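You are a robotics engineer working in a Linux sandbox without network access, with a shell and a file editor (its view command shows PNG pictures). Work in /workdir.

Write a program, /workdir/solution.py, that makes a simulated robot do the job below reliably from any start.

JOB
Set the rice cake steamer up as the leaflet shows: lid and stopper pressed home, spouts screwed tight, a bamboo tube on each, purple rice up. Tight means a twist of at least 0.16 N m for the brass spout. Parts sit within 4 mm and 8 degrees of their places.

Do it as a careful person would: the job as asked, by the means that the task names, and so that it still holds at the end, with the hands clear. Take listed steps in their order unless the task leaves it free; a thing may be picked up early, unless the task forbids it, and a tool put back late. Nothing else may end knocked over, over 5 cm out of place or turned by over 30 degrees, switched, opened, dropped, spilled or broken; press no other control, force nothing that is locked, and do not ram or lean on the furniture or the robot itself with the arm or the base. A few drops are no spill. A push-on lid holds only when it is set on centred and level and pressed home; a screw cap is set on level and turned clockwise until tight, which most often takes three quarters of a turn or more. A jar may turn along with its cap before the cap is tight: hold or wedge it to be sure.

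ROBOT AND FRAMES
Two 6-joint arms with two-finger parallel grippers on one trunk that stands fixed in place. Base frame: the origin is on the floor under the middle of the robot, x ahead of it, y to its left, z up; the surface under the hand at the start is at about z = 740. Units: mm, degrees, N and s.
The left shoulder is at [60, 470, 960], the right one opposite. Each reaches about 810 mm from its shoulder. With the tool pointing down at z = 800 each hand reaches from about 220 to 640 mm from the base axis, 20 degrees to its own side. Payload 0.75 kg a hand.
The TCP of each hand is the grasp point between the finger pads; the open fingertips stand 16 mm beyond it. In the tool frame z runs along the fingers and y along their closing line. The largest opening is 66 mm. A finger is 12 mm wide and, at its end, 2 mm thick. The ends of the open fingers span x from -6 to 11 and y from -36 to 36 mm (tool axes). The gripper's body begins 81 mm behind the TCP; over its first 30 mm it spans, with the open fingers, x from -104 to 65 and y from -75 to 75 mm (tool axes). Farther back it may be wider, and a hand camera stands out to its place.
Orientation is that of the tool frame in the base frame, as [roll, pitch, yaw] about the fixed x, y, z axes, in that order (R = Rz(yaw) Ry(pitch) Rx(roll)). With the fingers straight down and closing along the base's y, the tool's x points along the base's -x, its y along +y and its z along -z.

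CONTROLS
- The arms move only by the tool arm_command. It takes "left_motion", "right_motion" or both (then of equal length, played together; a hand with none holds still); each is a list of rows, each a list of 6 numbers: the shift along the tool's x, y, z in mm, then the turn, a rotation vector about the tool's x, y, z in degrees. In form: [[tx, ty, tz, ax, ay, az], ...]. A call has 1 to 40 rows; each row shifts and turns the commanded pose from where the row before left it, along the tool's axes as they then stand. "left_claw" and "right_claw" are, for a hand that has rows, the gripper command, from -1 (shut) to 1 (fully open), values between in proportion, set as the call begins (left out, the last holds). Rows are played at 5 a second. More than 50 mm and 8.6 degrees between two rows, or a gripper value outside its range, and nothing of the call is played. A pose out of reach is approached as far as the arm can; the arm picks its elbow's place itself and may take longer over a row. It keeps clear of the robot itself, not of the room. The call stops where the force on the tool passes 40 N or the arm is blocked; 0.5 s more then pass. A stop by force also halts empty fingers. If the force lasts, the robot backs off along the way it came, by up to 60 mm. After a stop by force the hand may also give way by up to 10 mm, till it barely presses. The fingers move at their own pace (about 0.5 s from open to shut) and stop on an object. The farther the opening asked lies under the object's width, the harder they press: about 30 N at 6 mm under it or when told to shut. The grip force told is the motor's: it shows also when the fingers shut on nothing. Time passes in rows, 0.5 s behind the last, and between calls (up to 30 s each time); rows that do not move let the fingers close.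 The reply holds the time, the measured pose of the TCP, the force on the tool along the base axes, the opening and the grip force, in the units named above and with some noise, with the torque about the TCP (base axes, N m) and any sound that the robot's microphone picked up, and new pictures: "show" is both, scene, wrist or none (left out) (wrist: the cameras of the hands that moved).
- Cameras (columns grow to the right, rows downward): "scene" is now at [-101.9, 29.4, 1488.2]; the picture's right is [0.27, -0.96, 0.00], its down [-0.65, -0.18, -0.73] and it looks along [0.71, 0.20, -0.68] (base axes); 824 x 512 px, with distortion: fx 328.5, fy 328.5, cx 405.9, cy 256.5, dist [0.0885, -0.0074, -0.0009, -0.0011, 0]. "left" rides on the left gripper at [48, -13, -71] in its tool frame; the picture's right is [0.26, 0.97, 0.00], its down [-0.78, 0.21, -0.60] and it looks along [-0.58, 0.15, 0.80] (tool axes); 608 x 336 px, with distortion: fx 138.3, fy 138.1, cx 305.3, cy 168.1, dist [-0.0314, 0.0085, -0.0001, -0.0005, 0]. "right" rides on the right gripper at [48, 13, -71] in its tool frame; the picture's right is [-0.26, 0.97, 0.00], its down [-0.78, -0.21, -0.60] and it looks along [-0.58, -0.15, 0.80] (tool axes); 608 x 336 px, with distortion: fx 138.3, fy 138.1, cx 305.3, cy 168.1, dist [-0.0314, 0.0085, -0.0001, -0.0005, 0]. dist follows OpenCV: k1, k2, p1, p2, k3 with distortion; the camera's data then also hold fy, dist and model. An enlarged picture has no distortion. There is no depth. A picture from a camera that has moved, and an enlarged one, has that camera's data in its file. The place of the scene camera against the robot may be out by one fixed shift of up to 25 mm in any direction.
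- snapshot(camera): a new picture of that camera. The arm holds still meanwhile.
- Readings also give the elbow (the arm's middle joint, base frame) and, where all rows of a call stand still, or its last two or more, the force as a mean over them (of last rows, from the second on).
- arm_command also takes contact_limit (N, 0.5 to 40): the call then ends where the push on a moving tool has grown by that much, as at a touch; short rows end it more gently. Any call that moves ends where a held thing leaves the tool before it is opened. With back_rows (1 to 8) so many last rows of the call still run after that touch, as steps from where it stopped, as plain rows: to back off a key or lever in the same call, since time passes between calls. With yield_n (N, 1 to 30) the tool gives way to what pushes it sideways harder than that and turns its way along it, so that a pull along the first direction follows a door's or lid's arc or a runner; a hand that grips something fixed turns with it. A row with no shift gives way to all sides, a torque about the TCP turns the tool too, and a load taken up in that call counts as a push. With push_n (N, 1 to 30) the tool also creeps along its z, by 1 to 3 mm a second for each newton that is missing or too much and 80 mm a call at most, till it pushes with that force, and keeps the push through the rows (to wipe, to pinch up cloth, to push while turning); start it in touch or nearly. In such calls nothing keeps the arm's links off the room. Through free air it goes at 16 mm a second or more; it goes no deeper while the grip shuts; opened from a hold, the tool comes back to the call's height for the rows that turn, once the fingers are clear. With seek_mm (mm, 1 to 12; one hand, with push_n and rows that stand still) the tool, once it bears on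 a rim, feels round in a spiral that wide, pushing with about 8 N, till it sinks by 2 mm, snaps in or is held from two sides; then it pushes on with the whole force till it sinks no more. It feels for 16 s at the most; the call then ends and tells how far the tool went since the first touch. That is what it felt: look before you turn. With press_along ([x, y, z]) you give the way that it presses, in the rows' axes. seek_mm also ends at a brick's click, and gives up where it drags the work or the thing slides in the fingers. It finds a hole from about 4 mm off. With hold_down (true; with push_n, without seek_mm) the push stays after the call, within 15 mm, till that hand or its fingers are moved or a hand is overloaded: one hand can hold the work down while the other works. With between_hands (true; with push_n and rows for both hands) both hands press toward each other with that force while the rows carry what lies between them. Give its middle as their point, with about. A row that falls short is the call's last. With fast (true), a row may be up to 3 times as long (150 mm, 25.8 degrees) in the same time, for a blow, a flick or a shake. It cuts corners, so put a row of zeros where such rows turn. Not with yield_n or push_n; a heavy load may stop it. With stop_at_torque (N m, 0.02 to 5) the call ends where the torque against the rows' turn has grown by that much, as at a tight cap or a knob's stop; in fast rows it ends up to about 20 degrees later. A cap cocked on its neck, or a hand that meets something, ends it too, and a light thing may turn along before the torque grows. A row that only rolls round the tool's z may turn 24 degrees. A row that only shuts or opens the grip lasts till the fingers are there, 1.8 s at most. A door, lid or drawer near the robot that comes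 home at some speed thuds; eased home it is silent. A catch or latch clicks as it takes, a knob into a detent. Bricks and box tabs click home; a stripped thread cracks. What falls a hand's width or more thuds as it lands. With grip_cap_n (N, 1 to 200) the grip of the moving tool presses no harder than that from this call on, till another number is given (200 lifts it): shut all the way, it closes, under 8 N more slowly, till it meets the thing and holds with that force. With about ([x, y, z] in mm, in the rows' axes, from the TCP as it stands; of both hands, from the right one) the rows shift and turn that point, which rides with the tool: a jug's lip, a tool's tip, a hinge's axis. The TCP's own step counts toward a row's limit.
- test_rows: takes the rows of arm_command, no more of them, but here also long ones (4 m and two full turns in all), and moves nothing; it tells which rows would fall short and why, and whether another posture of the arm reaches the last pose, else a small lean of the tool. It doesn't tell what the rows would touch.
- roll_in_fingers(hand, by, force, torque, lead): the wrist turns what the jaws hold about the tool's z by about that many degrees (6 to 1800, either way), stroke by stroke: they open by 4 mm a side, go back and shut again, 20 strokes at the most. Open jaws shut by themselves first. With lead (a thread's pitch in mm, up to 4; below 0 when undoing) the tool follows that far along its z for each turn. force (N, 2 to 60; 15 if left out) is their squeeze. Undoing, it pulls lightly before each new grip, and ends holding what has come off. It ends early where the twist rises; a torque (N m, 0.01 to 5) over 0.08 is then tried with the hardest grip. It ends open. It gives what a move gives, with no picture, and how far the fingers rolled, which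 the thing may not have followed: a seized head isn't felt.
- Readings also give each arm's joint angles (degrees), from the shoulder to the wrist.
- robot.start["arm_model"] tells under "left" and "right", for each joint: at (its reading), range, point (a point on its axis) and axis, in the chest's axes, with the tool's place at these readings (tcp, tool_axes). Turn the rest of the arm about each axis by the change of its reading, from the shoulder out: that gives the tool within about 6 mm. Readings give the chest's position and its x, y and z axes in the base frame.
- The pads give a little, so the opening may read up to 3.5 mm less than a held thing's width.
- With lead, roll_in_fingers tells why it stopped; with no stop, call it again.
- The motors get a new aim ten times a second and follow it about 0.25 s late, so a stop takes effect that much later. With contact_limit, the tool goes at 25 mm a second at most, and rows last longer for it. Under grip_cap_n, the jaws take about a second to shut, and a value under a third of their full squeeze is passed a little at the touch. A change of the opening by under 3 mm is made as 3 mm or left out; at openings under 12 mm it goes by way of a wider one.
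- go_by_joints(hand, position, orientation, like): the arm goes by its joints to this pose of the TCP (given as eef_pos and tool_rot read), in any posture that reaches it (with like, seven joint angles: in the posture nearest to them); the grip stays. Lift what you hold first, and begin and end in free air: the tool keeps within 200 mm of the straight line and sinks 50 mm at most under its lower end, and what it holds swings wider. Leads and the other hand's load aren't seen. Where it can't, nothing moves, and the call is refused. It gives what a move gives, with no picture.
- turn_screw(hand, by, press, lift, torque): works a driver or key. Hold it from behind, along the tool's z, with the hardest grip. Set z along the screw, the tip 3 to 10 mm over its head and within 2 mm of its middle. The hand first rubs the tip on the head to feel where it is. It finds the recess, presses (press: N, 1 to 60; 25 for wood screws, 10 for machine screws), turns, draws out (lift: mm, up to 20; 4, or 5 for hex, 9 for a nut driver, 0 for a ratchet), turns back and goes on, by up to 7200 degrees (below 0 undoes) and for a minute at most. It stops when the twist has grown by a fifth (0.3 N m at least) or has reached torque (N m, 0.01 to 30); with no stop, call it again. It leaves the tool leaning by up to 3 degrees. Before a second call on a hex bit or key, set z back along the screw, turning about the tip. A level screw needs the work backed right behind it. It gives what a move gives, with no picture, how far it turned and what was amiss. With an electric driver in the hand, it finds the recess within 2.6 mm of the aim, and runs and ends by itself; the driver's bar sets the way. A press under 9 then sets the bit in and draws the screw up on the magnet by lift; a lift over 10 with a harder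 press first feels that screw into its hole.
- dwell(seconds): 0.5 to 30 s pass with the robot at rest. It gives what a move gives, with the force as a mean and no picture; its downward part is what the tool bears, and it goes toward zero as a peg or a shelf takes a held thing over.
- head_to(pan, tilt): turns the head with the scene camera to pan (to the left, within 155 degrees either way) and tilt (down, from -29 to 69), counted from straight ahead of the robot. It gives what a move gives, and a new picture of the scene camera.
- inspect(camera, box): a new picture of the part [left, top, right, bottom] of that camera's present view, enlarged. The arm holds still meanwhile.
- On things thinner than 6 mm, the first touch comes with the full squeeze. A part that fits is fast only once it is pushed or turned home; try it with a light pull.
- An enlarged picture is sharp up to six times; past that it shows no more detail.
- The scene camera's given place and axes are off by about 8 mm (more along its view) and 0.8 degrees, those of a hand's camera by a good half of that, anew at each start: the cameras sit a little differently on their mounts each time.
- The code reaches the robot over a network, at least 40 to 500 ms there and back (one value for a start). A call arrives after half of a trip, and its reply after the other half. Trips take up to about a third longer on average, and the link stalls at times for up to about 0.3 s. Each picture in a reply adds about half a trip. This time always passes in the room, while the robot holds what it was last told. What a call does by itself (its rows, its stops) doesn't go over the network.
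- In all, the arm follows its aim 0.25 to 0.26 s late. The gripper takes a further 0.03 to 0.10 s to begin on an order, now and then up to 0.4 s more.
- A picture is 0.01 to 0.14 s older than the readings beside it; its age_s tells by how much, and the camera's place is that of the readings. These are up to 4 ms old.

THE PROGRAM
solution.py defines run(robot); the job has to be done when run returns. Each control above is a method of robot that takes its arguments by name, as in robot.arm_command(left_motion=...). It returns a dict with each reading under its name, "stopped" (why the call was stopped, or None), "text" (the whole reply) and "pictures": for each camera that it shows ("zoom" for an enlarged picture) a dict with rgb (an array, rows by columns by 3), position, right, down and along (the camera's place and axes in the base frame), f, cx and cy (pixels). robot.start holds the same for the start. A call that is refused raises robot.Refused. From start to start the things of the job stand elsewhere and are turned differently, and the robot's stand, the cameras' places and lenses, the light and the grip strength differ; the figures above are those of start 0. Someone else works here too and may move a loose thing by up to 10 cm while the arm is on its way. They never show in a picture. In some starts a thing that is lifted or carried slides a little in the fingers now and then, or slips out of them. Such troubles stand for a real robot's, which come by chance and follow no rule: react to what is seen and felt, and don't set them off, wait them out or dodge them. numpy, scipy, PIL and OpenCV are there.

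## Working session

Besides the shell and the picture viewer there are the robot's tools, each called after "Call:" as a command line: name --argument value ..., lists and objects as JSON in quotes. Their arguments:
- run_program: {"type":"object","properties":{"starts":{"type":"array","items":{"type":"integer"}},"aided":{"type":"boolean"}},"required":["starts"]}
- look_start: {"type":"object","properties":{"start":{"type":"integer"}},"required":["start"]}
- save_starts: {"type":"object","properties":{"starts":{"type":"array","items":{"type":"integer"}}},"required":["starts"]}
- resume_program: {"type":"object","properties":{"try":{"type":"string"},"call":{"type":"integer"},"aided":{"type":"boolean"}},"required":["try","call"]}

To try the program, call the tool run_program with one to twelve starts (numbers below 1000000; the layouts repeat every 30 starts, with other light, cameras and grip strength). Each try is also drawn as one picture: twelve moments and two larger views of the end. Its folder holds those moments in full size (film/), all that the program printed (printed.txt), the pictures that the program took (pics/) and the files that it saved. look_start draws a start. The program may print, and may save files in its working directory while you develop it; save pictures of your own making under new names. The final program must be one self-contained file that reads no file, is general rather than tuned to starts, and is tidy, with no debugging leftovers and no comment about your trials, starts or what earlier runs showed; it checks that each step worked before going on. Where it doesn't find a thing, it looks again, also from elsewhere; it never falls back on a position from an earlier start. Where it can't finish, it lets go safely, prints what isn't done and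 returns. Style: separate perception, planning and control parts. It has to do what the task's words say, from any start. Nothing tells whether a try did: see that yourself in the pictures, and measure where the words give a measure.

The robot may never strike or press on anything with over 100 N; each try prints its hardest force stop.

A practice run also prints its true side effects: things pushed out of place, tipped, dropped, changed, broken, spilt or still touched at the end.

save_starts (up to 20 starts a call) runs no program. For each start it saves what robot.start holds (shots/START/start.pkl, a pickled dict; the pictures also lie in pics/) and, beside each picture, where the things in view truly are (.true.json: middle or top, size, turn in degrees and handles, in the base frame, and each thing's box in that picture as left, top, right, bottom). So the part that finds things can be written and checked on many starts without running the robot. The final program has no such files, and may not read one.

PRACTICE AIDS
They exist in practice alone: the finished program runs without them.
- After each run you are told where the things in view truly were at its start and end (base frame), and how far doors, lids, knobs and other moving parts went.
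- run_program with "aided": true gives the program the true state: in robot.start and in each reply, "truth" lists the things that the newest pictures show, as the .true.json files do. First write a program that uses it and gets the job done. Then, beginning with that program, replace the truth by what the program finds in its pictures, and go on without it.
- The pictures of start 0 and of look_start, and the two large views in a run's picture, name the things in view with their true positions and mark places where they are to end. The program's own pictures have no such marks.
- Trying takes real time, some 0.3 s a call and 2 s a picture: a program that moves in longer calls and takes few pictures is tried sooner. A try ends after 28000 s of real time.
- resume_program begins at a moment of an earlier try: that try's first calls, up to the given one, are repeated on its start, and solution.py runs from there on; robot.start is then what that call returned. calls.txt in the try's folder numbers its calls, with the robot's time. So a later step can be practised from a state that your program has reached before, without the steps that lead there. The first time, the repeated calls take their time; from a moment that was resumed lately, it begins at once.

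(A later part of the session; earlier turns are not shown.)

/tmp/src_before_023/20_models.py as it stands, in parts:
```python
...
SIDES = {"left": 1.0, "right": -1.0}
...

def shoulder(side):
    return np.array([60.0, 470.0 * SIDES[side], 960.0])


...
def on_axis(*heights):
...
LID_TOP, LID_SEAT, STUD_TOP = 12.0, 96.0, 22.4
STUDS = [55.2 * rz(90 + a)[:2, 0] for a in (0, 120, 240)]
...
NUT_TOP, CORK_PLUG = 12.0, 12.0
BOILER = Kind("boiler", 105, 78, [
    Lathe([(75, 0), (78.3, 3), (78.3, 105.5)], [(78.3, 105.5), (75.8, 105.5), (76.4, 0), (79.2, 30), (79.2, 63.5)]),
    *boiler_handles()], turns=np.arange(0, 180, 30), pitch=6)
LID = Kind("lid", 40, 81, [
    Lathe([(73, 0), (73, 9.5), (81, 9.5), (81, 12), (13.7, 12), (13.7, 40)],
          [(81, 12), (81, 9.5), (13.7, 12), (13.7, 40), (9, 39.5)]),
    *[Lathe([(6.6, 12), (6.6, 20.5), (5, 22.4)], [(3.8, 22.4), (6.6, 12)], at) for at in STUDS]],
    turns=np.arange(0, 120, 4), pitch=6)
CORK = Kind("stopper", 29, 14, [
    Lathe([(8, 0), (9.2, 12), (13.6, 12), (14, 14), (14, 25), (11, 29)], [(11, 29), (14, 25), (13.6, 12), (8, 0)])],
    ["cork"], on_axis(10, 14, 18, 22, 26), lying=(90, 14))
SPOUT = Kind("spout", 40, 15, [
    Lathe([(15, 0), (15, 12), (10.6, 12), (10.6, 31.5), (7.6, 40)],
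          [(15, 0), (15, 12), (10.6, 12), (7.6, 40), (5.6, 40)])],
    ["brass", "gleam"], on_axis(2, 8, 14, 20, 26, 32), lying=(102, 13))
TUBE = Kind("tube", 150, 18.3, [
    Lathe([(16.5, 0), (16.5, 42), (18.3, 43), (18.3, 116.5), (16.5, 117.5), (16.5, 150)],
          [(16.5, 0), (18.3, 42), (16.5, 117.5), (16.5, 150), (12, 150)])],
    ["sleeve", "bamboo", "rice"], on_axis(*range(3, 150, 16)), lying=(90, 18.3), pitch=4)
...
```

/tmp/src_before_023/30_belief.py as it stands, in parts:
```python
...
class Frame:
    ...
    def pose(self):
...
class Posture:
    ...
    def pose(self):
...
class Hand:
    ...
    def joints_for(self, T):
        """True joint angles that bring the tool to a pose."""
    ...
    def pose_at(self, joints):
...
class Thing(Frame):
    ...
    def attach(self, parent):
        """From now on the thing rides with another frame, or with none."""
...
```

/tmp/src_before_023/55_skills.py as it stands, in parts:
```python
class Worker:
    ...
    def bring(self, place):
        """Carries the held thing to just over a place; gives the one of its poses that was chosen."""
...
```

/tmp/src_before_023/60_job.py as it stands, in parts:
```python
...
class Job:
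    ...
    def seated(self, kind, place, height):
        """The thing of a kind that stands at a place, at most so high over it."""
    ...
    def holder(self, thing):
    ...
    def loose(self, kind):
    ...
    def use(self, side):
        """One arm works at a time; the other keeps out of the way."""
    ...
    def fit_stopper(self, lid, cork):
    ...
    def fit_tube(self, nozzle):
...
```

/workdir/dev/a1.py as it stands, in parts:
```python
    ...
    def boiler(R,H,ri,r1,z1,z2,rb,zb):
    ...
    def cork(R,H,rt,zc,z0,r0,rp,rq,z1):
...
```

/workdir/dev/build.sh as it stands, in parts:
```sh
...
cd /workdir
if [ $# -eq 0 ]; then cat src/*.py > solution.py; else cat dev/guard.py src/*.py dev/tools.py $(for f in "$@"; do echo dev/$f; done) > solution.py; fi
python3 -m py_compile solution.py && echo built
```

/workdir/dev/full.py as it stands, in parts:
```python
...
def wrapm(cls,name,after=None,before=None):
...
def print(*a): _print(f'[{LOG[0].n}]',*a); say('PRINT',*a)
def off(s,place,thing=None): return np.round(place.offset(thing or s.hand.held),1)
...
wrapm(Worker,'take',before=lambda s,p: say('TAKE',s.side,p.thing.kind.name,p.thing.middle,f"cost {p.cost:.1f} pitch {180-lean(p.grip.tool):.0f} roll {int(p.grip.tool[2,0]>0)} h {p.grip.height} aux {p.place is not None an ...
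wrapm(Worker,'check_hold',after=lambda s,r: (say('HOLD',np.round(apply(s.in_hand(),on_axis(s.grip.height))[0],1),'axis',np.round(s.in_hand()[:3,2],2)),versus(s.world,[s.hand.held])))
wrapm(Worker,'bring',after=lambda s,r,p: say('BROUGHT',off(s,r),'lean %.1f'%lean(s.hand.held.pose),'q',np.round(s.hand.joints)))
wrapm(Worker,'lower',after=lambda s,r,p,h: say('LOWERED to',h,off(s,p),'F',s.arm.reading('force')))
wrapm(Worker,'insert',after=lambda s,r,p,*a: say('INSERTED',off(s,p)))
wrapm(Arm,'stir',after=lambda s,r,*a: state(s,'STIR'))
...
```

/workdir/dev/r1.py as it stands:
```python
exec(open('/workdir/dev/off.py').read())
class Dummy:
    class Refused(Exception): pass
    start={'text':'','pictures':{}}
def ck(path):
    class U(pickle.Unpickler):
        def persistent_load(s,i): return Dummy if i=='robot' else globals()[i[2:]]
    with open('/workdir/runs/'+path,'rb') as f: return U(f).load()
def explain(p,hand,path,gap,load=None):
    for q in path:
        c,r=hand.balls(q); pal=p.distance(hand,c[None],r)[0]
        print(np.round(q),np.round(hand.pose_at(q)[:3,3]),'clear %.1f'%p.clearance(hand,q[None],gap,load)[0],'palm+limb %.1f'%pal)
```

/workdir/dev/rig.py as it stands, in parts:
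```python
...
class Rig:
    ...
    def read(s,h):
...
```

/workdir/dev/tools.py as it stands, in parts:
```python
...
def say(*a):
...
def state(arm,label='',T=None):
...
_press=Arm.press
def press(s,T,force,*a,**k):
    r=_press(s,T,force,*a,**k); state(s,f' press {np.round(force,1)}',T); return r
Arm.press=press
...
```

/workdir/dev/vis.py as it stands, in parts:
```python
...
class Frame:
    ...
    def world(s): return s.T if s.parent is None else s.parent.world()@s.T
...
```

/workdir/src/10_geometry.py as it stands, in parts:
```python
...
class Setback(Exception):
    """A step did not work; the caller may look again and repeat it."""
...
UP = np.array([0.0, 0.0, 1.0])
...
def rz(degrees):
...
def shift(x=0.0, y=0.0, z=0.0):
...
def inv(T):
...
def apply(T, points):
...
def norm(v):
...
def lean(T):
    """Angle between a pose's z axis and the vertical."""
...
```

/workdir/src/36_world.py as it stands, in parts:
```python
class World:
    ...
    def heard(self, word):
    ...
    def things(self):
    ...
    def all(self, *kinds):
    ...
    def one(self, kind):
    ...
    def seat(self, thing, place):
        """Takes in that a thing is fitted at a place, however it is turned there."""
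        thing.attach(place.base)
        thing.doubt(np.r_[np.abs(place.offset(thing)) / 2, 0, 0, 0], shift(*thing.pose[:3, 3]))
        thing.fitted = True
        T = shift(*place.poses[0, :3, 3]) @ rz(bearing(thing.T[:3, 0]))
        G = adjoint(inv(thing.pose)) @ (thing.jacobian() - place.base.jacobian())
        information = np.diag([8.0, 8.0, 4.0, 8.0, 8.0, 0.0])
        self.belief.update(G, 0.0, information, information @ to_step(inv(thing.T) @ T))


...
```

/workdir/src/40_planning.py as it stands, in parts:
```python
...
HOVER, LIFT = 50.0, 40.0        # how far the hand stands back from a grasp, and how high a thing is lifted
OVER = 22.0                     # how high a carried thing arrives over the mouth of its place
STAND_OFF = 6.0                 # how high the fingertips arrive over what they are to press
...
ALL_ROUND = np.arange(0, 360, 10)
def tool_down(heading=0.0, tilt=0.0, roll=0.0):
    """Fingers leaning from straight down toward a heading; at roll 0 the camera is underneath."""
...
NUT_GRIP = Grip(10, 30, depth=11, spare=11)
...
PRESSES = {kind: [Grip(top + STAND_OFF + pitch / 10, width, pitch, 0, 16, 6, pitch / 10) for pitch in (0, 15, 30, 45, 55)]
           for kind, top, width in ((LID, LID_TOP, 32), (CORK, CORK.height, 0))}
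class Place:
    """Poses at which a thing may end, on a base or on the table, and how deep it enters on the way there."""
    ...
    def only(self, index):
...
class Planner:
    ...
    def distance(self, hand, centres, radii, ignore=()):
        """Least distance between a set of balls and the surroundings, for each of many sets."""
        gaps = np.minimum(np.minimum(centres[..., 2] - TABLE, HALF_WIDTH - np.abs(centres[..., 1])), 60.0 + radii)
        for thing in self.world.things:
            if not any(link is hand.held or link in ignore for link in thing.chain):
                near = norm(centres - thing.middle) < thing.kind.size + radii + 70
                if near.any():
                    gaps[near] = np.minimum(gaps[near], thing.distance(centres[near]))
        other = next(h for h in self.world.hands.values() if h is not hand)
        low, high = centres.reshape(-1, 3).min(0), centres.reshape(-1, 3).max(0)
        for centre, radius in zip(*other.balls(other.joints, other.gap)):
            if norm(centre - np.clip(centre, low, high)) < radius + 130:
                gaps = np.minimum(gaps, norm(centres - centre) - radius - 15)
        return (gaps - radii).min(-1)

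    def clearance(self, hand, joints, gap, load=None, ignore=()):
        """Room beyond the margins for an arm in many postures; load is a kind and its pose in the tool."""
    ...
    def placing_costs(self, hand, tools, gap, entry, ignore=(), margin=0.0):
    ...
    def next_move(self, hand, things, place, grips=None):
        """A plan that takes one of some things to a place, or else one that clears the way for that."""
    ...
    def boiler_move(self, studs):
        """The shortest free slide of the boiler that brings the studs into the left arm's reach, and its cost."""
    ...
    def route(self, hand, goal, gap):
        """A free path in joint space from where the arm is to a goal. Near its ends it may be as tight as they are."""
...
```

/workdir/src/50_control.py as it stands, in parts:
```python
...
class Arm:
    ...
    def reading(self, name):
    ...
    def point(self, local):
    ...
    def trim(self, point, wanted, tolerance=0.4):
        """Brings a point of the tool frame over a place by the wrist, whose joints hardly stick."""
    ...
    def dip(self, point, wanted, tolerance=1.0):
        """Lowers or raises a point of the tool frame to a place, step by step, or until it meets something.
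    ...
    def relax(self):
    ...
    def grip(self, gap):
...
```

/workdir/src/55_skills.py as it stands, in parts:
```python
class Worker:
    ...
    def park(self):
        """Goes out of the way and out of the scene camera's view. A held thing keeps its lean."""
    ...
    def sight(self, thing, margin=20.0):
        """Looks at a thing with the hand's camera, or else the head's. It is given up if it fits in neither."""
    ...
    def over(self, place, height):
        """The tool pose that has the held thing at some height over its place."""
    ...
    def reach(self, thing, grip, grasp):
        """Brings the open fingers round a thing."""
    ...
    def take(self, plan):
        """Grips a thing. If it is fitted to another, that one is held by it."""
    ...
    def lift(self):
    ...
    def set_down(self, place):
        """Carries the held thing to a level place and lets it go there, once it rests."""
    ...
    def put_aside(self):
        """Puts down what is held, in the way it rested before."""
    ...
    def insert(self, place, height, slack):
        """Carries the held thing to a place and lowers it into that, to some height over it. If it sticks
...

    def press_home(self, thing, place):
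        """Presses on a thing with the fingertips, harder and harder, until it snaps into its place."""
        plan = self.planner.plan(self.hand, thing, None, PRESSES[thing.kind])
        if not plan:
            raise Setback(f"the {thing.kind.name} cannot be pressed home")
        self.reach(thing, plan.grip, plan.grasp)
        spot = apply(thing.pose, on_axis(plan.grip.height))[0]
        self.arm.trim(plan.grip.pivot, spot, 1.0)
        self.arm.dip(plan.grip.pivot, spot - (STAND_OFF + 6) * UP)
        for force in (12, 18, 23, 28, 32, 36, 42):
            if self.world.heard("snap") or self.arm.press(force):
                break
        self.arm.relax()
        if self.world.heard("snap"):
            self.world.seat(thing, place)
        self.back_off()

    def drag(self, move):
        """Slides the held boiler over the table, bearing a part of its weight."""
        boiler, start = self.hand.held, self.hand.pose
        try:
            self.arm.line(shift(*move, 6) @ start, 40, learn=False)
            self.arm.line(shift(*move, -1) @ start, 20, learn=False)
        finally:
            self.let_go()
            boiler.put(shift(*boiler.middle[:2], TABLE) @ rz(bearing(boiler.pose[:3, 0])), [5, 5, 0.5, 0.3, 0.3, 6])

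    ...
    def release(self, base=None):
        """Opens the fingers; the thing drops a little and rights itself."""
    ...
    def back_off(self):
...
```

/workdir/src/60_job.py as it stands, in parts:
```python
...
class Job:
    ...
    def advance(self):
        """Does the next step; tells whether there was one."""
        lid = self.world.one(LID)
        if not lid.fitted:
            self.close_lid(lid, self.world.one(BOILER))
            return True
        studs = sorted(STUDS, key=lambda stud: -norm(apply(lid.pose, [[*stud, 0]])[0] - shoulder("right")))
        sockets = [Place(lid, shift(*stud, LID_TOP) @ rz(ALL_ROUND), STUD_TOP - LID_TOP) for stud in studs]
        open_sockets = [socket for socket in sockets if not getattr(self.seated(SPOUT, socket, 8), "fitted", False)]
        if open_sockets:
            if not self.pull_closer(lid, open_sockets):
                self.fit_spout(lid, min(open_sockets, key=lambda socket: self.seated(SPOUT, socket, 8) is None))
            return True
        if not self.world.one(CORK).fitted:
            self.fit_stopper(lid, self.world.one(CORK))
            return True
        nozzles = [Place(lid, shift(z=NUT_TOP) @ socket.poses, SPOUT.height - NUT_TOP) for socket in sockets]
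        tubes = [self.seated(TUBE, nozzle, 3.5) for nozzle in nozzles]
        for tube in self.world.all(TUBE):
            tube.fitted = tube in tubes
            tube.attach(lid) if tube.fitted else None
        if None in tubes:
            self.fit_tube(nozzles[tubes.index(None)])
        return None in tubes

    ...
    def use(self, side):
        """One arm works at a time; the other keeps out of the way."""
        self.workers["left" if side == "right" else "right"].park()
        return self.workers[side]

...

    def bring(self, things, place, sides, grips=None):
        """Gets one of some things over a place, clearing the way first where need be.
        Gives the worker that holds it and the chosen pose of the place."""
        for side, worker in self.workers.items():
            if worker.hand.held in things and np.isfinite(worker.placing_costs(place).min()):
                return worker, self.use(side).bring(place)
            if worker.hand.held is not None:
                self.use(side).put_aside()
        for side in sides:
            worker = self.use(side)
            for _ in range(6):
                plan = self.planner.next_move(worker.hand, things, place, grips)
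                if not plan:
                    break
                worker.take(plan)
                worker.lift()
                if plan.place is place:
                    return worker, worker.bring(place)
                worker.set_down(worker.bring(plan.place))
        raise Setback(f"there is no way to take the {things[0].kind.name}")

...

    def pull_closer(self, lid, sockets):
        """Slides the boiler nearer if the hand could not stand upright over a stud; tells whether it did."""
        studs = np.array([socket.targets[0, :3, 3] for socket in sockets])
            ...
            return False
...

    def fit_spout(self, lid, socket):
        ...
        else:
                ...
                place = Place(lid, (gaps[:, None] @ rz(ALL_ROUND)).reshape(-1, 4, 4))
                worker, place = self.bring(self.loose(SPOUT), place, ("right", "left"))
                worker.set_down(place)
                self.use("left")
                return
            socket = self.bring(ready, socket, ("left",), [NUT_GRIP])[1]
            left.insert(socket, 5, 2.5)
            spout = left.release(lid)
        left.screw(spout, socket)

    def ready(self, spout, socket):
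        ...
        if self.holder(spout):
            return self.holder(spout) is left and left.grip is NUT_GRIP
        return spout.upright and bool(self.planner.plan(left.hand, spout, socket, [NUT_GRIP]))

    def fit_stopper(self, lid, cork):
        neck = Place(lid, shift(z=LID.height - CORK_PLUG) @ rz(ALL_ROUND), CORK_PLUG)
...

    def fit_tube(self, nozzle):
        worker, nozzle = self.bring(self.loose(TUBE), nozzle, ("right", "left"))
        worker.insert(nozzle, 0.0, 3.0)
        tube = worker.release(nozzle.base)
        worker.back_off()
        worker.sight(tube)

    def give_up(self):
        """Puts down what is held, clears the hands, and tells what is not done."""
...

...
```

```bash
cd /workdir; python3 - <<'E'
import re
p='src/60_job.py'; s=open(p).read()
s=s.replace('''            tube.fitted = tube in tubes
            tube.attach(lid) if tube.fitted else None
''','''            tube.fitted = tube in tubes
            if tube.fitted:
                tube.attach(lid)
''')
a=s.index('    def bring(self'); b=s.index('    def pull_closer')
s=s[:a]+'''    def fetch(self, things, place, sides, grips=None):
        """Gets one of some things into a hand that can put it at a place, clearing the way first where need be.
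        Gives the worker that holds it."""
        for side, worker in self.workers.items():
            if worker.hand.held in things and worker.sure_hold and np.isfinite(worker.placing_costs(place).min()):
                return self.use(side)
            if worker.hand.held is not None:
                self.use(side).put_aside()
        for side in sides:
            worker = self.use(side)
            for _ in range(6):
                plan = self.planner.next_move(worker.hand, things, place, grips)
                if not plan:
                    break
                worker.take(plan)
                worker.lift()
                if plan.place is place:
                    return worker
                worker.set_down(plan.place)
        raise Setback(f"there is no way to take the {things[0].kind.name}")

    def push_fit(self, thing, place):
        """Sets a thing into its place, lets go of it, and presses it home. Only its snap counts as proof."""
        if not (self.world.heard("snap") and self.seated(thing.kind, place, 6)):
            worker = self.fetch([thing], place, ("left", "right"))
            self.world.sounds.clear()
            worker.insert(place, 3, 3)
            worker.back_off()
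            if not worker.press_home(thing):
                self.use(opposite(worker.side)).press_home(thing)
        if not self.world.heard("snap"):
            raise Setback(f"the {thing.kind.name} does not snap home")
        self.world.seat(thing, place)

    def close_lid(self, lid, boiler):
        """Puts the lid on as drawn, with a stud square to the handles, and presses it home."""
        studs = np.c_[STUDS, np.zeros(3)]
        heading = min((0, 60), key=lambda a: self.planner.boiler_move(apply(boiler.pose @ rz(a), studs))[1])
        poses = shift(z=LID_SEAT) @ rz(heading + np.arange(0, 360, 120))
        self.push_fit(lid, Place(boiler, poses, BOILER.height - LID_SEAT))

'''+s[b:]
s=s.replace('''        self.workers["left" if side == "right" else "right"].park()''','''        self.workers[opposite(side)].park()''')
s=s.replace('''                worker, place = self.bring(self.loose(SPOUT), place, ("right", "left"))
                worker.set_down(place)
                self.use("left")
                return
            socket = self.bring(ready, socket, ("left",), [NUT_GRIP])[1]
            left.insert(socket, 5, 2.5)
            spout = left.release(lid)
''','''                self.fetch(self.loose(SPOUT), place, ("right", "left")).set_down(place)
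                self.use("left")
                return
            spout = self.fetch(ready, socket, ("left",), [NUT_GRIP]).insert(socket, 5, 2.5)
''')
s=s.replace('''self.holder(spout) is left and left.grip is NUT_GRIP''','''self.holder(spout) is left and left.grip is NUT_GRIP and left.sure_hold''')
a=s.index('    def fit_stopper'); b=s.index('    def give_up')
s=s[:a]+'''    def fit_tube(self, nozzle):
        worker = self.fetch(self.loose(TUBE), nozzle, ("right", "left"))
        tube = worker.insert(nozzle, 0, 8)
        worker.back_off()
        worker.sight(tube)

'''+s[b:]
s=s.replace('''        if not self.world.one(CORK).fitted:
            self.fit_stopper(lid, self.world.one(CORK))
''','''        cork = self.world.one(CORK)
        if not cork.fitted:
            self.push_fit(cork, Place(lid, shift(z=LID.height - CORK_PLUG) @ rz(ALL_ROUND), CORK_PLUG))
''')
open(p,'w').write(s)

p='src/20_models.py'; s=open(p).read()
s=s.replace('''def shoulder(side):''','''def opposite(side):
    return "left" if side == "right" else "right"


def shoulder(side):''')
open(p,'w').write(s)

p='src/40_planning.py'; s=open(p).read()
s=s.replace('''        other = next(h for h in self.world.hands.values() if h is not hand)''','''        other = self.world.hands[opposite(hand.side)]''')
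open(p,'w').write(s)

p='src/36_world.py'; s=open(p).read()
s=s.replace('''        thing.fitted = True
        T = shift''','''        thing.fitted, self.sounds = True, []
        T = shift''')
open(p,'w').write(s)

p='src/55_skills.py'; s=open(p).read()
a=s.index('    def press_home'); b=s.index('    def drag')
s=s[:a]+'''    def press_home(self, thing):
        """Presses on a thing with the fingertips, harder and harder, until it snaps; tells whether it is in reach."""
        plan = self.planner.plan(self.hand, thing, None, PRESSES[thing.kind])
        if not plan:
            return False
        self.reach(thing, plan.grip, plan.grasp)
        spot = apply(thing.pose, on_axis(plan.grip.height))[0]
        self.arm.trim(plan.grip.pivot, spot, 1.0)
        self.arm.dip(plan.grip.pivot, spot - (STAND_OFF + 6) * UP)
        for force in (12, 18, 23, 28, 32, 36, 42):
            if self.world.heard("snap") or self.arm.press(force):
                break
        self.arm.relax()
        self.back_off()
        return True

'''+s[b:]
open(p,'w').write(s)

p='dev/tools.py'; s=open(p).read()
s=s.replace('''def press(s,T,force,*a,**k):
    r=_press(s,T,force,*a,**k); state(s,f' press {np.round(force,1)}',T); return r''','''def press(s,force):
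    r=_press(s,force); state(s,f' press {force}'); return r''')
open(p,'w').write(s)
p='dev/full.py'; s=open(p).read()
s=s.replace("""wrapm(Worker,'check_hold',after=lambda s,r: (say('HOLD',""","""wrapm(Worker,'see_hold',after=lambda s,r: (say('HOLD',r,'gap',s.hand.gap,""")
s=s.replace("wrapm(Worker,'bring',","wrapm(Worker,'align',after=lambda s,r,p: say('ALIGNED',off(s,p),'lean %.1f'%lean(s.hand.held.pose)))\nwrapm(Arm,'dip',after=lambda s,r,p,w,*a: say('DIP err',np.round(s.point(p)-w,1),'F',s.reading('force')))\nwrapm(Worker,'press_home',before=lambda s,t: say('PRESS_HOME',t.kind.name))\nwrapm(Worker,'carry',")
s=s.replace("say('INSERTED',off(s,p))","say('INSERTED',off(s,p,r))")
open(p,'w').write(s)
E
cat dev/full.py | head -20; dev/build.sh full.py; cat dev/p1.py
```

```text
def brief(w):
    return ' '.join(f"{t.kind.name[:3]}{np.round(t.middle).astype(int).tolist()}l{lean(t.pose):.0f}{'F' if t.fitted else ''}".replace(' ','') for t in w.things)
def wrapm(cls,name,after=None,before=None):
    f=getattr(cls,name)
    def g(s,*a,**k):
        if before: before(s,*a,**k)
        r=f(s,*a,**k)
        if after: after(s,r,*a,**k)
        return r
    setattr(cls,name,g)
_print=print
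def print(*a): _print(f'[{LOG[0].n}]',*a); say('PRINT',*a)
def off(s,place,thing=None): return np.round(place.offset(thing or s.hand.held),1)
wrapm(Job,'advance',before=lambda s: (say('STEP real %.0f'%(time.time()-T0),brief(s.world)),checkpoint('job',s)))
wrapm(Job,'take_stock',after=lambda s,r: say('STOCK',brief(s.world)))
wrapm(Worker,'take',before=lambda s,p: say('TAKE',s.side,p.thing.kind.name,p.thing.middle,f"cost {p.cost:.1f} pitch {180-lean(p.grip.tool):.0f} roll {int(p.grip.tool[2,0]>0)} h {p.grip.height} aux {p.place is not None and p.place.base is None}"),after=lambda s,r,p: say('TOOK gap',s.hand.gap))
wrapm(Worker,'see_hold',after=lambda s,r: (say('HOLD',r,'gap',s.hand.gap,np.round(apply(s.in_hand(),on_axis(s.grip.height))[0],1),'axis',np.round(s.in_hand()[:3,2],2)),versus(s.world,[s.hand.held])))
wrapm(Worker,'align',after=lambda s,r,p: say('ALIGNED',off(s,p),'lean %.1f'%lean(s.hand.held.pose)))
wrapm(Arm,'dip',after=lambda s,r,p,w,*a: say('DIP err',np.round(s.point(p)-w,1),'F',s.reading('force')))
wrapm(Worker,'press_home',before=lambda s,t: say('PRESS_HOME',t.kind.name))
built
# offline planning on detected layouts
exec(open('/workdir/dev/off.py').read())
import time
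KINDS={k.name:k for k in Surveyor.CENSUS}
class Rob: start=pickle.load(open('/workdir/shots/0/start.pkl','rb'))
def mk(st):
    w=World(Rob)
    for s,h in w.hands.items(): h.note(shift(290,450*SIDES[s],1060)@tool_down(),66)
    for n,T in pickle.load(open(f'/workdir/viz/found{st}.pkl','rb')): w.add(KINDS[n],T,[1]*6)
    return w,Planner(w)
def desc(pl):
    if not pl: return 'NONE'
    T=pl.thing.pose@pl.grasp; g=pl.grip
    return f"{pl.cost:.1f}:p{180-lean(g.tool):.0f}r{int(g.tool[2,0]>0)}h{g.height:.0f}"
if __name__=='__main__':
  for st in sys.argv[1:]:
    w,p=mk(st); L,R=w.hands.values(); lid,bo=w.one(LID),w.one(BOILER); t0=time.process_time(); out=[]
    studs=np.c_[STUDS,[12]*3]
    opts=[(p.boiler_move(apply(bo.pose@rz(a),studs)),a) for a in (0,60)]; (move,c),a=min(opts,key=lambda o:o[0][1])
    pl=p.plan(L,lid,Place(bo,shift(z=LID_SEAT)@rz(a+np.array([0,120,240])),9.5)); out.append('lid '+desc(pl))
    lid.T=bo.pose@shift(z=LID_SEAT)@rz(a); lid.attach(bo); bo.T=shift(*move)@bo.T
    out.append(f"move {move} c{c:.1f} far {norm(apply(lid.pose,studs)[:,:2]-shoulder('left')[:2]).max():.0f} R{norm(bo.middle[:2]-shoulder('right')[:2]):.0f} in{p.inside_table(bo.middle[None])[0]:.0f}")
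    stage=(rz([30,150,270])@shift(52,0,LID_TOP)); stage=stage[norm((lid.pose@stage)[:,:2,3]-shoulder('left')[:2])<UPRIGHT_REACH+5]
    place=Place(lid,(stage[:,None]@rz(ALL_ROUND)).reshape(-1,4,4)); todo=w.all(SPOUT)
    for k in np.argsort(norm(apply(lid.pose,studs)-shoulder('right')))[::-1]:
        if not todo: break
        pl=min(p.plan(R,s,place) for s in todo); sp=pl.thing or todo[0]; out.append('sp '+desc(pl))
        if not pl:
            out.append('['+' '.join(desc(p.plan(R,sp,place,ignore=[t])) for t in w.all(TUBE))+' all:'+desc(p.plan(R,sp,place,ignore=w.all(TUBE)))+' any:'+desc(p.plan(R,sp))+f' {sp.middle.round()} {bearing(sp.pose[:3,2]):.0f}]')
        todo.remove(sp); sp.T=lid.pose@shift(*studs[k])
    pl=p.plan(L,w.one(CORK),Place(lid,shift(z=28)@rz(ALL_ROUND),12)); out.append('cork '+desc(pl)); w.one(CORK).T=lid.pose@shift(z=28); todo=w.all(TUBE)
    for k in np.argsort(norm(apply(lid.pose,studs)-shoulder('right')))[::-1]:
        place=Place(lid,shift(*studs[k]+12*UP)@rz(ALL_ROUND),28); pl=min(p.plan(R,s,place) for s in todo); out.append('tu '+desc(pl)); t=pl.thing or todo[0]; todo.remove(t); t.T=place.targets[0]
    print(st,' '.join(out),'%.0fs'%(time.process_time()-t0),flush=True)
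```

```bash
cd /workdir; cat > dev/r2.py <<'E'
exec(open('/workdir/dev/r1.py').read())
import time
def report(tag,p,h,goal,gap):
    t0=time.process_time()
    try: path=p.route(h,goal,gap)
    except Setback as e: print(tag,'FAIL',e,'%.1fs'%(time.process_time()-t0)); return
    dt=time.process_time()-t0
    load=None if h.held is None else (h.held.kind,inv(h.pose)@h.held.pose)
    c=p.clearance(h,path,gap,load); T=h.pose_at(path)
    print(tag,'n',len(path),'len %.0f'%norm(np.diff(T[:,:3,3],axis=0)).sum(),'direct %.0f'%norm(T[0,:3,3]-T[-1,:3,3]),'clear',np.round([c[0],c.min(),np.median(c),c[-1]]),'lean %.0f'%(lean(T@load[1]).max() if load else 0),'%.1fs'%dt)
for c in ('023_start37/ck_job_522.pkl','023_start45/ck_job_575.pkl'):
    job=ck(c); w,p=job.world,job.planner; R=w.hands['right']; W=job.workers['right']; lid=w.one(LID)
    studs = sorted(STUDS, key=lambda stud: -norm(apply(lid.pose, [[*stud, 0]])[0] - shoulder("right")))
    nozzles=[Place(lid, shift(*stud, LID_TOP+NUT_TOP) @ rz(ALL_ROUND), 28) for stud in studs]
    noz=[n for n in nozzles if job.seated(TUBE,n,3.5) is None][0]
    costs=W.placing_costs(noz)
    for i in np.flatnonzero(np.isfinite(costs))[:6]:
        pl=noz.only(i); report(c,p,R,R.joints_for(W.over(pl,pl.entry+OVER)),R.gap)
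job=ck('023_start42/ck_job_184.pkl'); w,p=job.world,job.planner
for s,h in w.hands.items():
    print(s,h.pose[:3,3],h.held and h.held.kind.name)
    report('park',p,h,h.joints_for(shift(290,450*SIDES[s],1060)@tool_down()),h.gap)
    for t in w.all(SPOUT,TUBE):
        if h.held is None:
            pl=p.plan(h,t,None)
            if pl: report(t.kind.name,p,h,h.joints_for(t.pose@pl.grasp@shift(z=-HOVER)),66)
E
timeout 300 python3 dev/r2.py; grep -n "PRINT" runs/023_start42/debug.txt | head
```

```text
023_start37/ck_job_522.pkl n 34 len 434 direct 423 clear [29. 20. 52. 20.] lean 4 0.2s
023_start37/ck_job_522.pkl n 30 len 433 direct 423 clear [29. 20. 52. 20.] lean 4 0.2s
023_start37/ck_job_522.pkl n 27 len 434 direct 422 clear [29. 20. 52. 20.] lean 5 0.2s
023_start37/ck_job_522.pkl n 25 len 435 direct 422 clear [29. 20. 52. 20.] lean 7 0.1s
023_start37/ck_job_522.pkl n 23 len 436 direct 422 clear [29. 20. 52. 20.] lean 10 0.2s
023_start37/ck_job_522.pkl n 22 len 435 direct 422 clear [29. 17. 52. 20.] lean 17 0.2s
023_start45/ck_job_575.pkl n 44 len 490 direct 478 clear [20. 19. 52. 19.] lean 6 0.2s
023_start45/ck_job_575.pkl n 39 len 487 direct 478 clear [20. 19. 52. 19.] lean 7 0.2s
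023_start45/ck_job_575.pkl n 35 len 486 direct 477 clear [20. 19. 52. 19.] lean 8 0.2s
023_start45/ck_job_575.pkl n 33 len 485 direct 477 clear [20. 19. 52. 19.] lean 11 0.2s
023_start45/ck_job_575.pkl n 31 len 484 direct 477 clear [20. 19. 52. 19.] lean 16 0.1s
023_start45/ck_job_575.pkl n 30 len 485 direct 477 clear [20. 17. 51. 19.] lean 26 0.2s
left [ 289.54  449.38 1060.56] None
park n 2 len 1 direct 1 clear [52. 52. 52. 52.] lean 0 0.1s
spout n 36 len 424 direct 402 clear [52. 33. 52. 33.] lean 0 0.0s
right [ 289.69 -451.27 1060.15] None
park n 2 len 1 direct 1 clear [52. 52. 52. 52.] lean 0 0.1s
tube n 47 len 478 direct 396 clear [52. 21. 52. 24.] lean 0 0.2s
tube n 29 len 318 direct 260 clear [52. 19. 52. 24.] lean 0 0.2s
tube n 47 len 340 direct 317 clear [52. 15. 52. 24.] lean 0 0.1s
spout n 46 len 602 direct 564 clear [52. 18. 52. 18.] lean 0 0.1s
spout n 57 len 457 direct 421 clear [52. 31. 52. 31.] lean 0 0.1s
332:[179 460s] PRINT Setback: no free path for the right arm
346:[184 468s] PRINT Setback: no free path for the right arm
360:[189 481s] PRINT Setback: no free path for the right arm
374:[194 493s] PRINT Setback: no free path for the right arm
388:[199 504s] PRINT Setback: no free path for the right arm
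446:[232 591s] PRINT Setback: no free path for the right arm
461:[244 628s] PRINT Not done: spout, 1 of 3 fitted.
462:[244 628s] PRINT Not done: stopper, 0 of 1 fitted.
463:[244 628s] PRINT Not done: tube, 0 of 3 fitted.
```

Call:
run_program --starts '[42,44,48,34]' --aided true

```text
start 42: the program ran to its end; ended at 1646 s after 788 calls; force stops 0; side effects: none; picture: runs/025_start42/film.png
truly, at the start (base frame, mm): steamer boiler middle [479.0, 49.0, 792.0], turned 160.0 degrees; bamboo tube middle [563.0, -223.0, 819.0], turned 84.0 degrees; bamboo tube middle [407.0, -261.0, 819.0], turned 52.0 degrees; bamboo tube middle [482.0, -354.0, 819.0], turned -70.0 degrees; steamer lid middle [444.0, 334.0, 764.0], turned -101.0 degrees; cork stopper middle [600.0, 317.0, 758.0], turned 36.0 degrees; brass spout middle [439.0, -210.0, 764.0], turned 84.0 degrees; brass spout middle [468.0, -296.0, 757.0], turned 172.0 degrees; brass spout middle [588.0, -291.0, 757.0], turned 54.0 degrees; green tray middle [496.0, -286.0, 751.0], turned -96.0 degrees
truly, at the end (base frame, mm): steamer boiler middle [430.0, 85.0, 793.0], turned 159.0 degrees; bamboo tube middle [411.0, 33.0, 936.0], turned 133.0 degrees; bamboo tube middle [395.0, 127.0, 936.0], turned 32.0 degrees; bamboo tube middle [484.0, 93.0, 936.0], turned 40.0 degrees; steamer lid middle [430.0, 85.0, 857.0], turned 159.0 degrees; cork stopper middle [430.0, 85.0, 880.0], turned 6.0 degrees; brass spout middle [411.0, 33.0, 869.0], turned -158.0 degrees; brass spout middle [395.0, 127.0, 869.0], turned -120.0 degrees; blue tray middle [478.0, 327.0, 747.0], turned -101.0 degrees; green tray middle [495.0, -286.0, 751.0], turned -96.0 degrees
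[287] Setback: out of the left arm's reach
[339] Setback: the spout is not where it was
[788] The steamer is set up.

start 44: the program ran to its end; ended at 1395 s after 678 calls; force stops 0; side effects: none; picture: runs/025_start44/film.png
truly, at the start (base frame, mm): steamer boiler middle [516.0, -18.0, 792.0], turned 18.0 degrees; bamboo tube middle [601.0, -210.0, 819.0], turned 88.0 degrees; bamboo tube middle [603.0, -324.0, 819.0], turned -94.0 degrees; bamboo tube middle [572.0, -363.0, 819.0], turned -139.0 degrees; steamer lid middle [527.0, 322.0, 764.0], turned -14.0 degrees; cork stopper middle [659.0, 342.0, 758.0], turned -85.0 degrees; brass spout middle [476.0, -207.0, 764.0], turned 88.0 degrees; brass spout middle [428.0, -315.0, 757.0], turned 76.0 degrees; brass spout middle [537.0, -281.0, 757.0], turned 73.0 degrees; green tray middle [539.0, -279.0, 751.0], turned -92.0 degrees
truly, at the end (base frame, mm): steamer boiler middle [434.0, 127.0, 793.0], turned 15.0 degrees; bamboo tube middle [473.0, 166.0, 936.0], turned 154.0 degrees; bamboo tube middle [449.0, 74.0, 936.0], turned -98.0 degrees; bamboo tube middle [381.0, 140.0, 936.0], turned -125.0 degrees; steamer lid middle [434.0, 127.0, 857.0], turned -164.0 degrees; cork stopper middle [434.0, 127.0, 880.0], turned -119.0 degrees; brass spout middle [473.0, 166.0, 869.0], turned -136.0 degrees; brass spout middle [449.0, 74.0, 869.0], turned -97.0 degrees; brass spout middle [381.0, 141.0, 869.0], turned -81.0 degrees; blue tray middle [543.0, 323.0, 747.0], turned -93.0 degrees; green tray middle [541.0, -279.0, 751.0], turned -91.0 degrees
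[101] Setback: the spout is not where it was
[678] The steamer is set up.

start 48: the program ran to its end; ended at 558 s after 223 calls; force stops 0; side effects: none; picture: runs/025_start48/film.png
truly, at the start (base frame, mm): steamer boiler middle [499.0, 20.0, 792.0], turned -158.0 degrees; bamboo tube middle [550.0, -185.0, 819.0], turned 90.0 degrees; bamboo tube middle [489.0, -294.0, 819.0], turned 154.0 degrees; bamboo tube middle [555.0, -355.0, 819.0], turned -159.0 degrees; steamer lid middle [442.0, 277.0, 764.0], turned -3.0 degrees; cork stopper middle [571.0, 300.0, 758.0], turned 157.0 degrees; brass spout middle [425.0, -185.0, 764.0], turned 90.0 degrees; brass spout middle [647.0, -268.0, 753.0], turned 102.0 degrees; brass spout middle [493.0, -227.0, 757.0], turned 169.0 degrees; green tray middle [490.0, -255.0, 751.0], turned -90.0 degrees; blue tray middle [490.0, 292.0, 747.0], turned -89.0 degrees
truly, at the end (base frame, mm): steamer boiler middle [410.0, 82.0, 793.0], turned -159.0 degrees; bamboo tube middle [550.0, -185.0, 819.0], turned 90.0 degrees; bamboo tube middle [489.0, -294.0, 819.0], turned 154.0 degrees; bamboo tube middle [555.0, -355.0, 819.0], turned -159.0 degrees; steamer lid middle [410.0, 82.0, 857.0], turned 17.0 degrees; cork stopper middle [567.0, 300.0, 758.0], turned 157.0 degrees; brass spout middle [441.0, -189.0, 764.0], turned 89.0 degrees; brass spout middle [647.0, -268.0, 753.0], turned 102.0 degrees; brass spout middle [414.0, 27.0, 869.0], turned -63.0 degrees; blue tray middle [485.0, 291.0, 747.0], turned -89.0 degrees; green tray middle [490.0, -255.0, 751.0], turned -90.0 degrees
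[85] Setback: the left arm was stopped: stopped in row 28 (left hand): the held thing left the tool; the commanded pose is now the measured one
[142] Setback: the fingers closed to 20 mm on the spout
[158] Setback: the fingers closed to 20 mm on the spout
[178] Setback: the fingers closed to 20 mm on the spout
[201] Setback: the fingers closed to 20 mm on the spout
[218] Setback: the fingers closed to 20 mm on the spout
[223] Not done: spout, 0 of 3 fitted.
[223] Not done: stopper, 0 of 1 fitted.
[223] Not done: tube, 0 of 3 fitted.

start 34: the program ran to its end; ended at 1418 s after 705 calls; force stops 0; side effects: none; picture: runs/025_start34/film.png
truly, at the start (base frame, mm): steamer boiler middle [424.0, -7.0, 792.0], turned 39.0 degrees; bamboo tube middle [521.0, -236.0, 819.0], turned 88.0 degrees; bamboo tube middle [286.0, -361.0, 815.0], turned 142.0 degrees; bamboo tube middle [552.0, -340.0, 819.0], turned 113.0 degrees; steamer lid middle [375.0, 322.0, 765.0], turned -26.0 degrees; cork stopper middle [542.0, 302.0, 758.0], turned -149.0 degrees; brass spout middle [396.0, -231.0, 764.0], turned 88.0 degrees; brass spout middle [461.0, -321.0, 757.0], turned 2.0 degrees; brass spout middle [348.0, -279.0, 757.0], turned 117.0 degrees; green tray middle [458.0, -304.0, 751.0], turned -92.0 degrees; blue tray middle [430.0, 300.0, 747.0], turned -92.0 degrees; leaflet middle [707.0, 93.0, 873.0], turned -87.0 degrees
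truly, at the end (base frame, mm): steamer boiler middle [383.0, 53.0, 793.0], turned 36.0 degrees; bamboo tube middle [351.0, 97.0, 936.0], turned 164.0 degrees; bamboo tube middle [438.0, 57.0, 936.0], turned 27.0 degrees; bamboo tube middle [360.0, 2.0, 936.0], turned 170.0 degrees; steamer lid middle [383.0, 53.0, 857.0], turned 35.0 degrees; cork stopper middle [383.0, 53.0, 880.0], turned 179.0 degrees; brass spout middle [438.0, 58.0, 869.0], turned 166.0 degrees; brass spout middle [351.0, 97.0, 869.0], turned -83.0 degrees; brass spout middle [360.0, 3.0, 869.0], turned -106.0 degrees; blue tray middle [430.0, 300.0, 747.0], turned -92.0 degrees; green tray middle [458.0, -304.0, 751.0], turned -92.0 degrees
[92] Setback: the spout is not where it was
[127] Setback: the spout is not where it was
[705] The steamer is set up.
```

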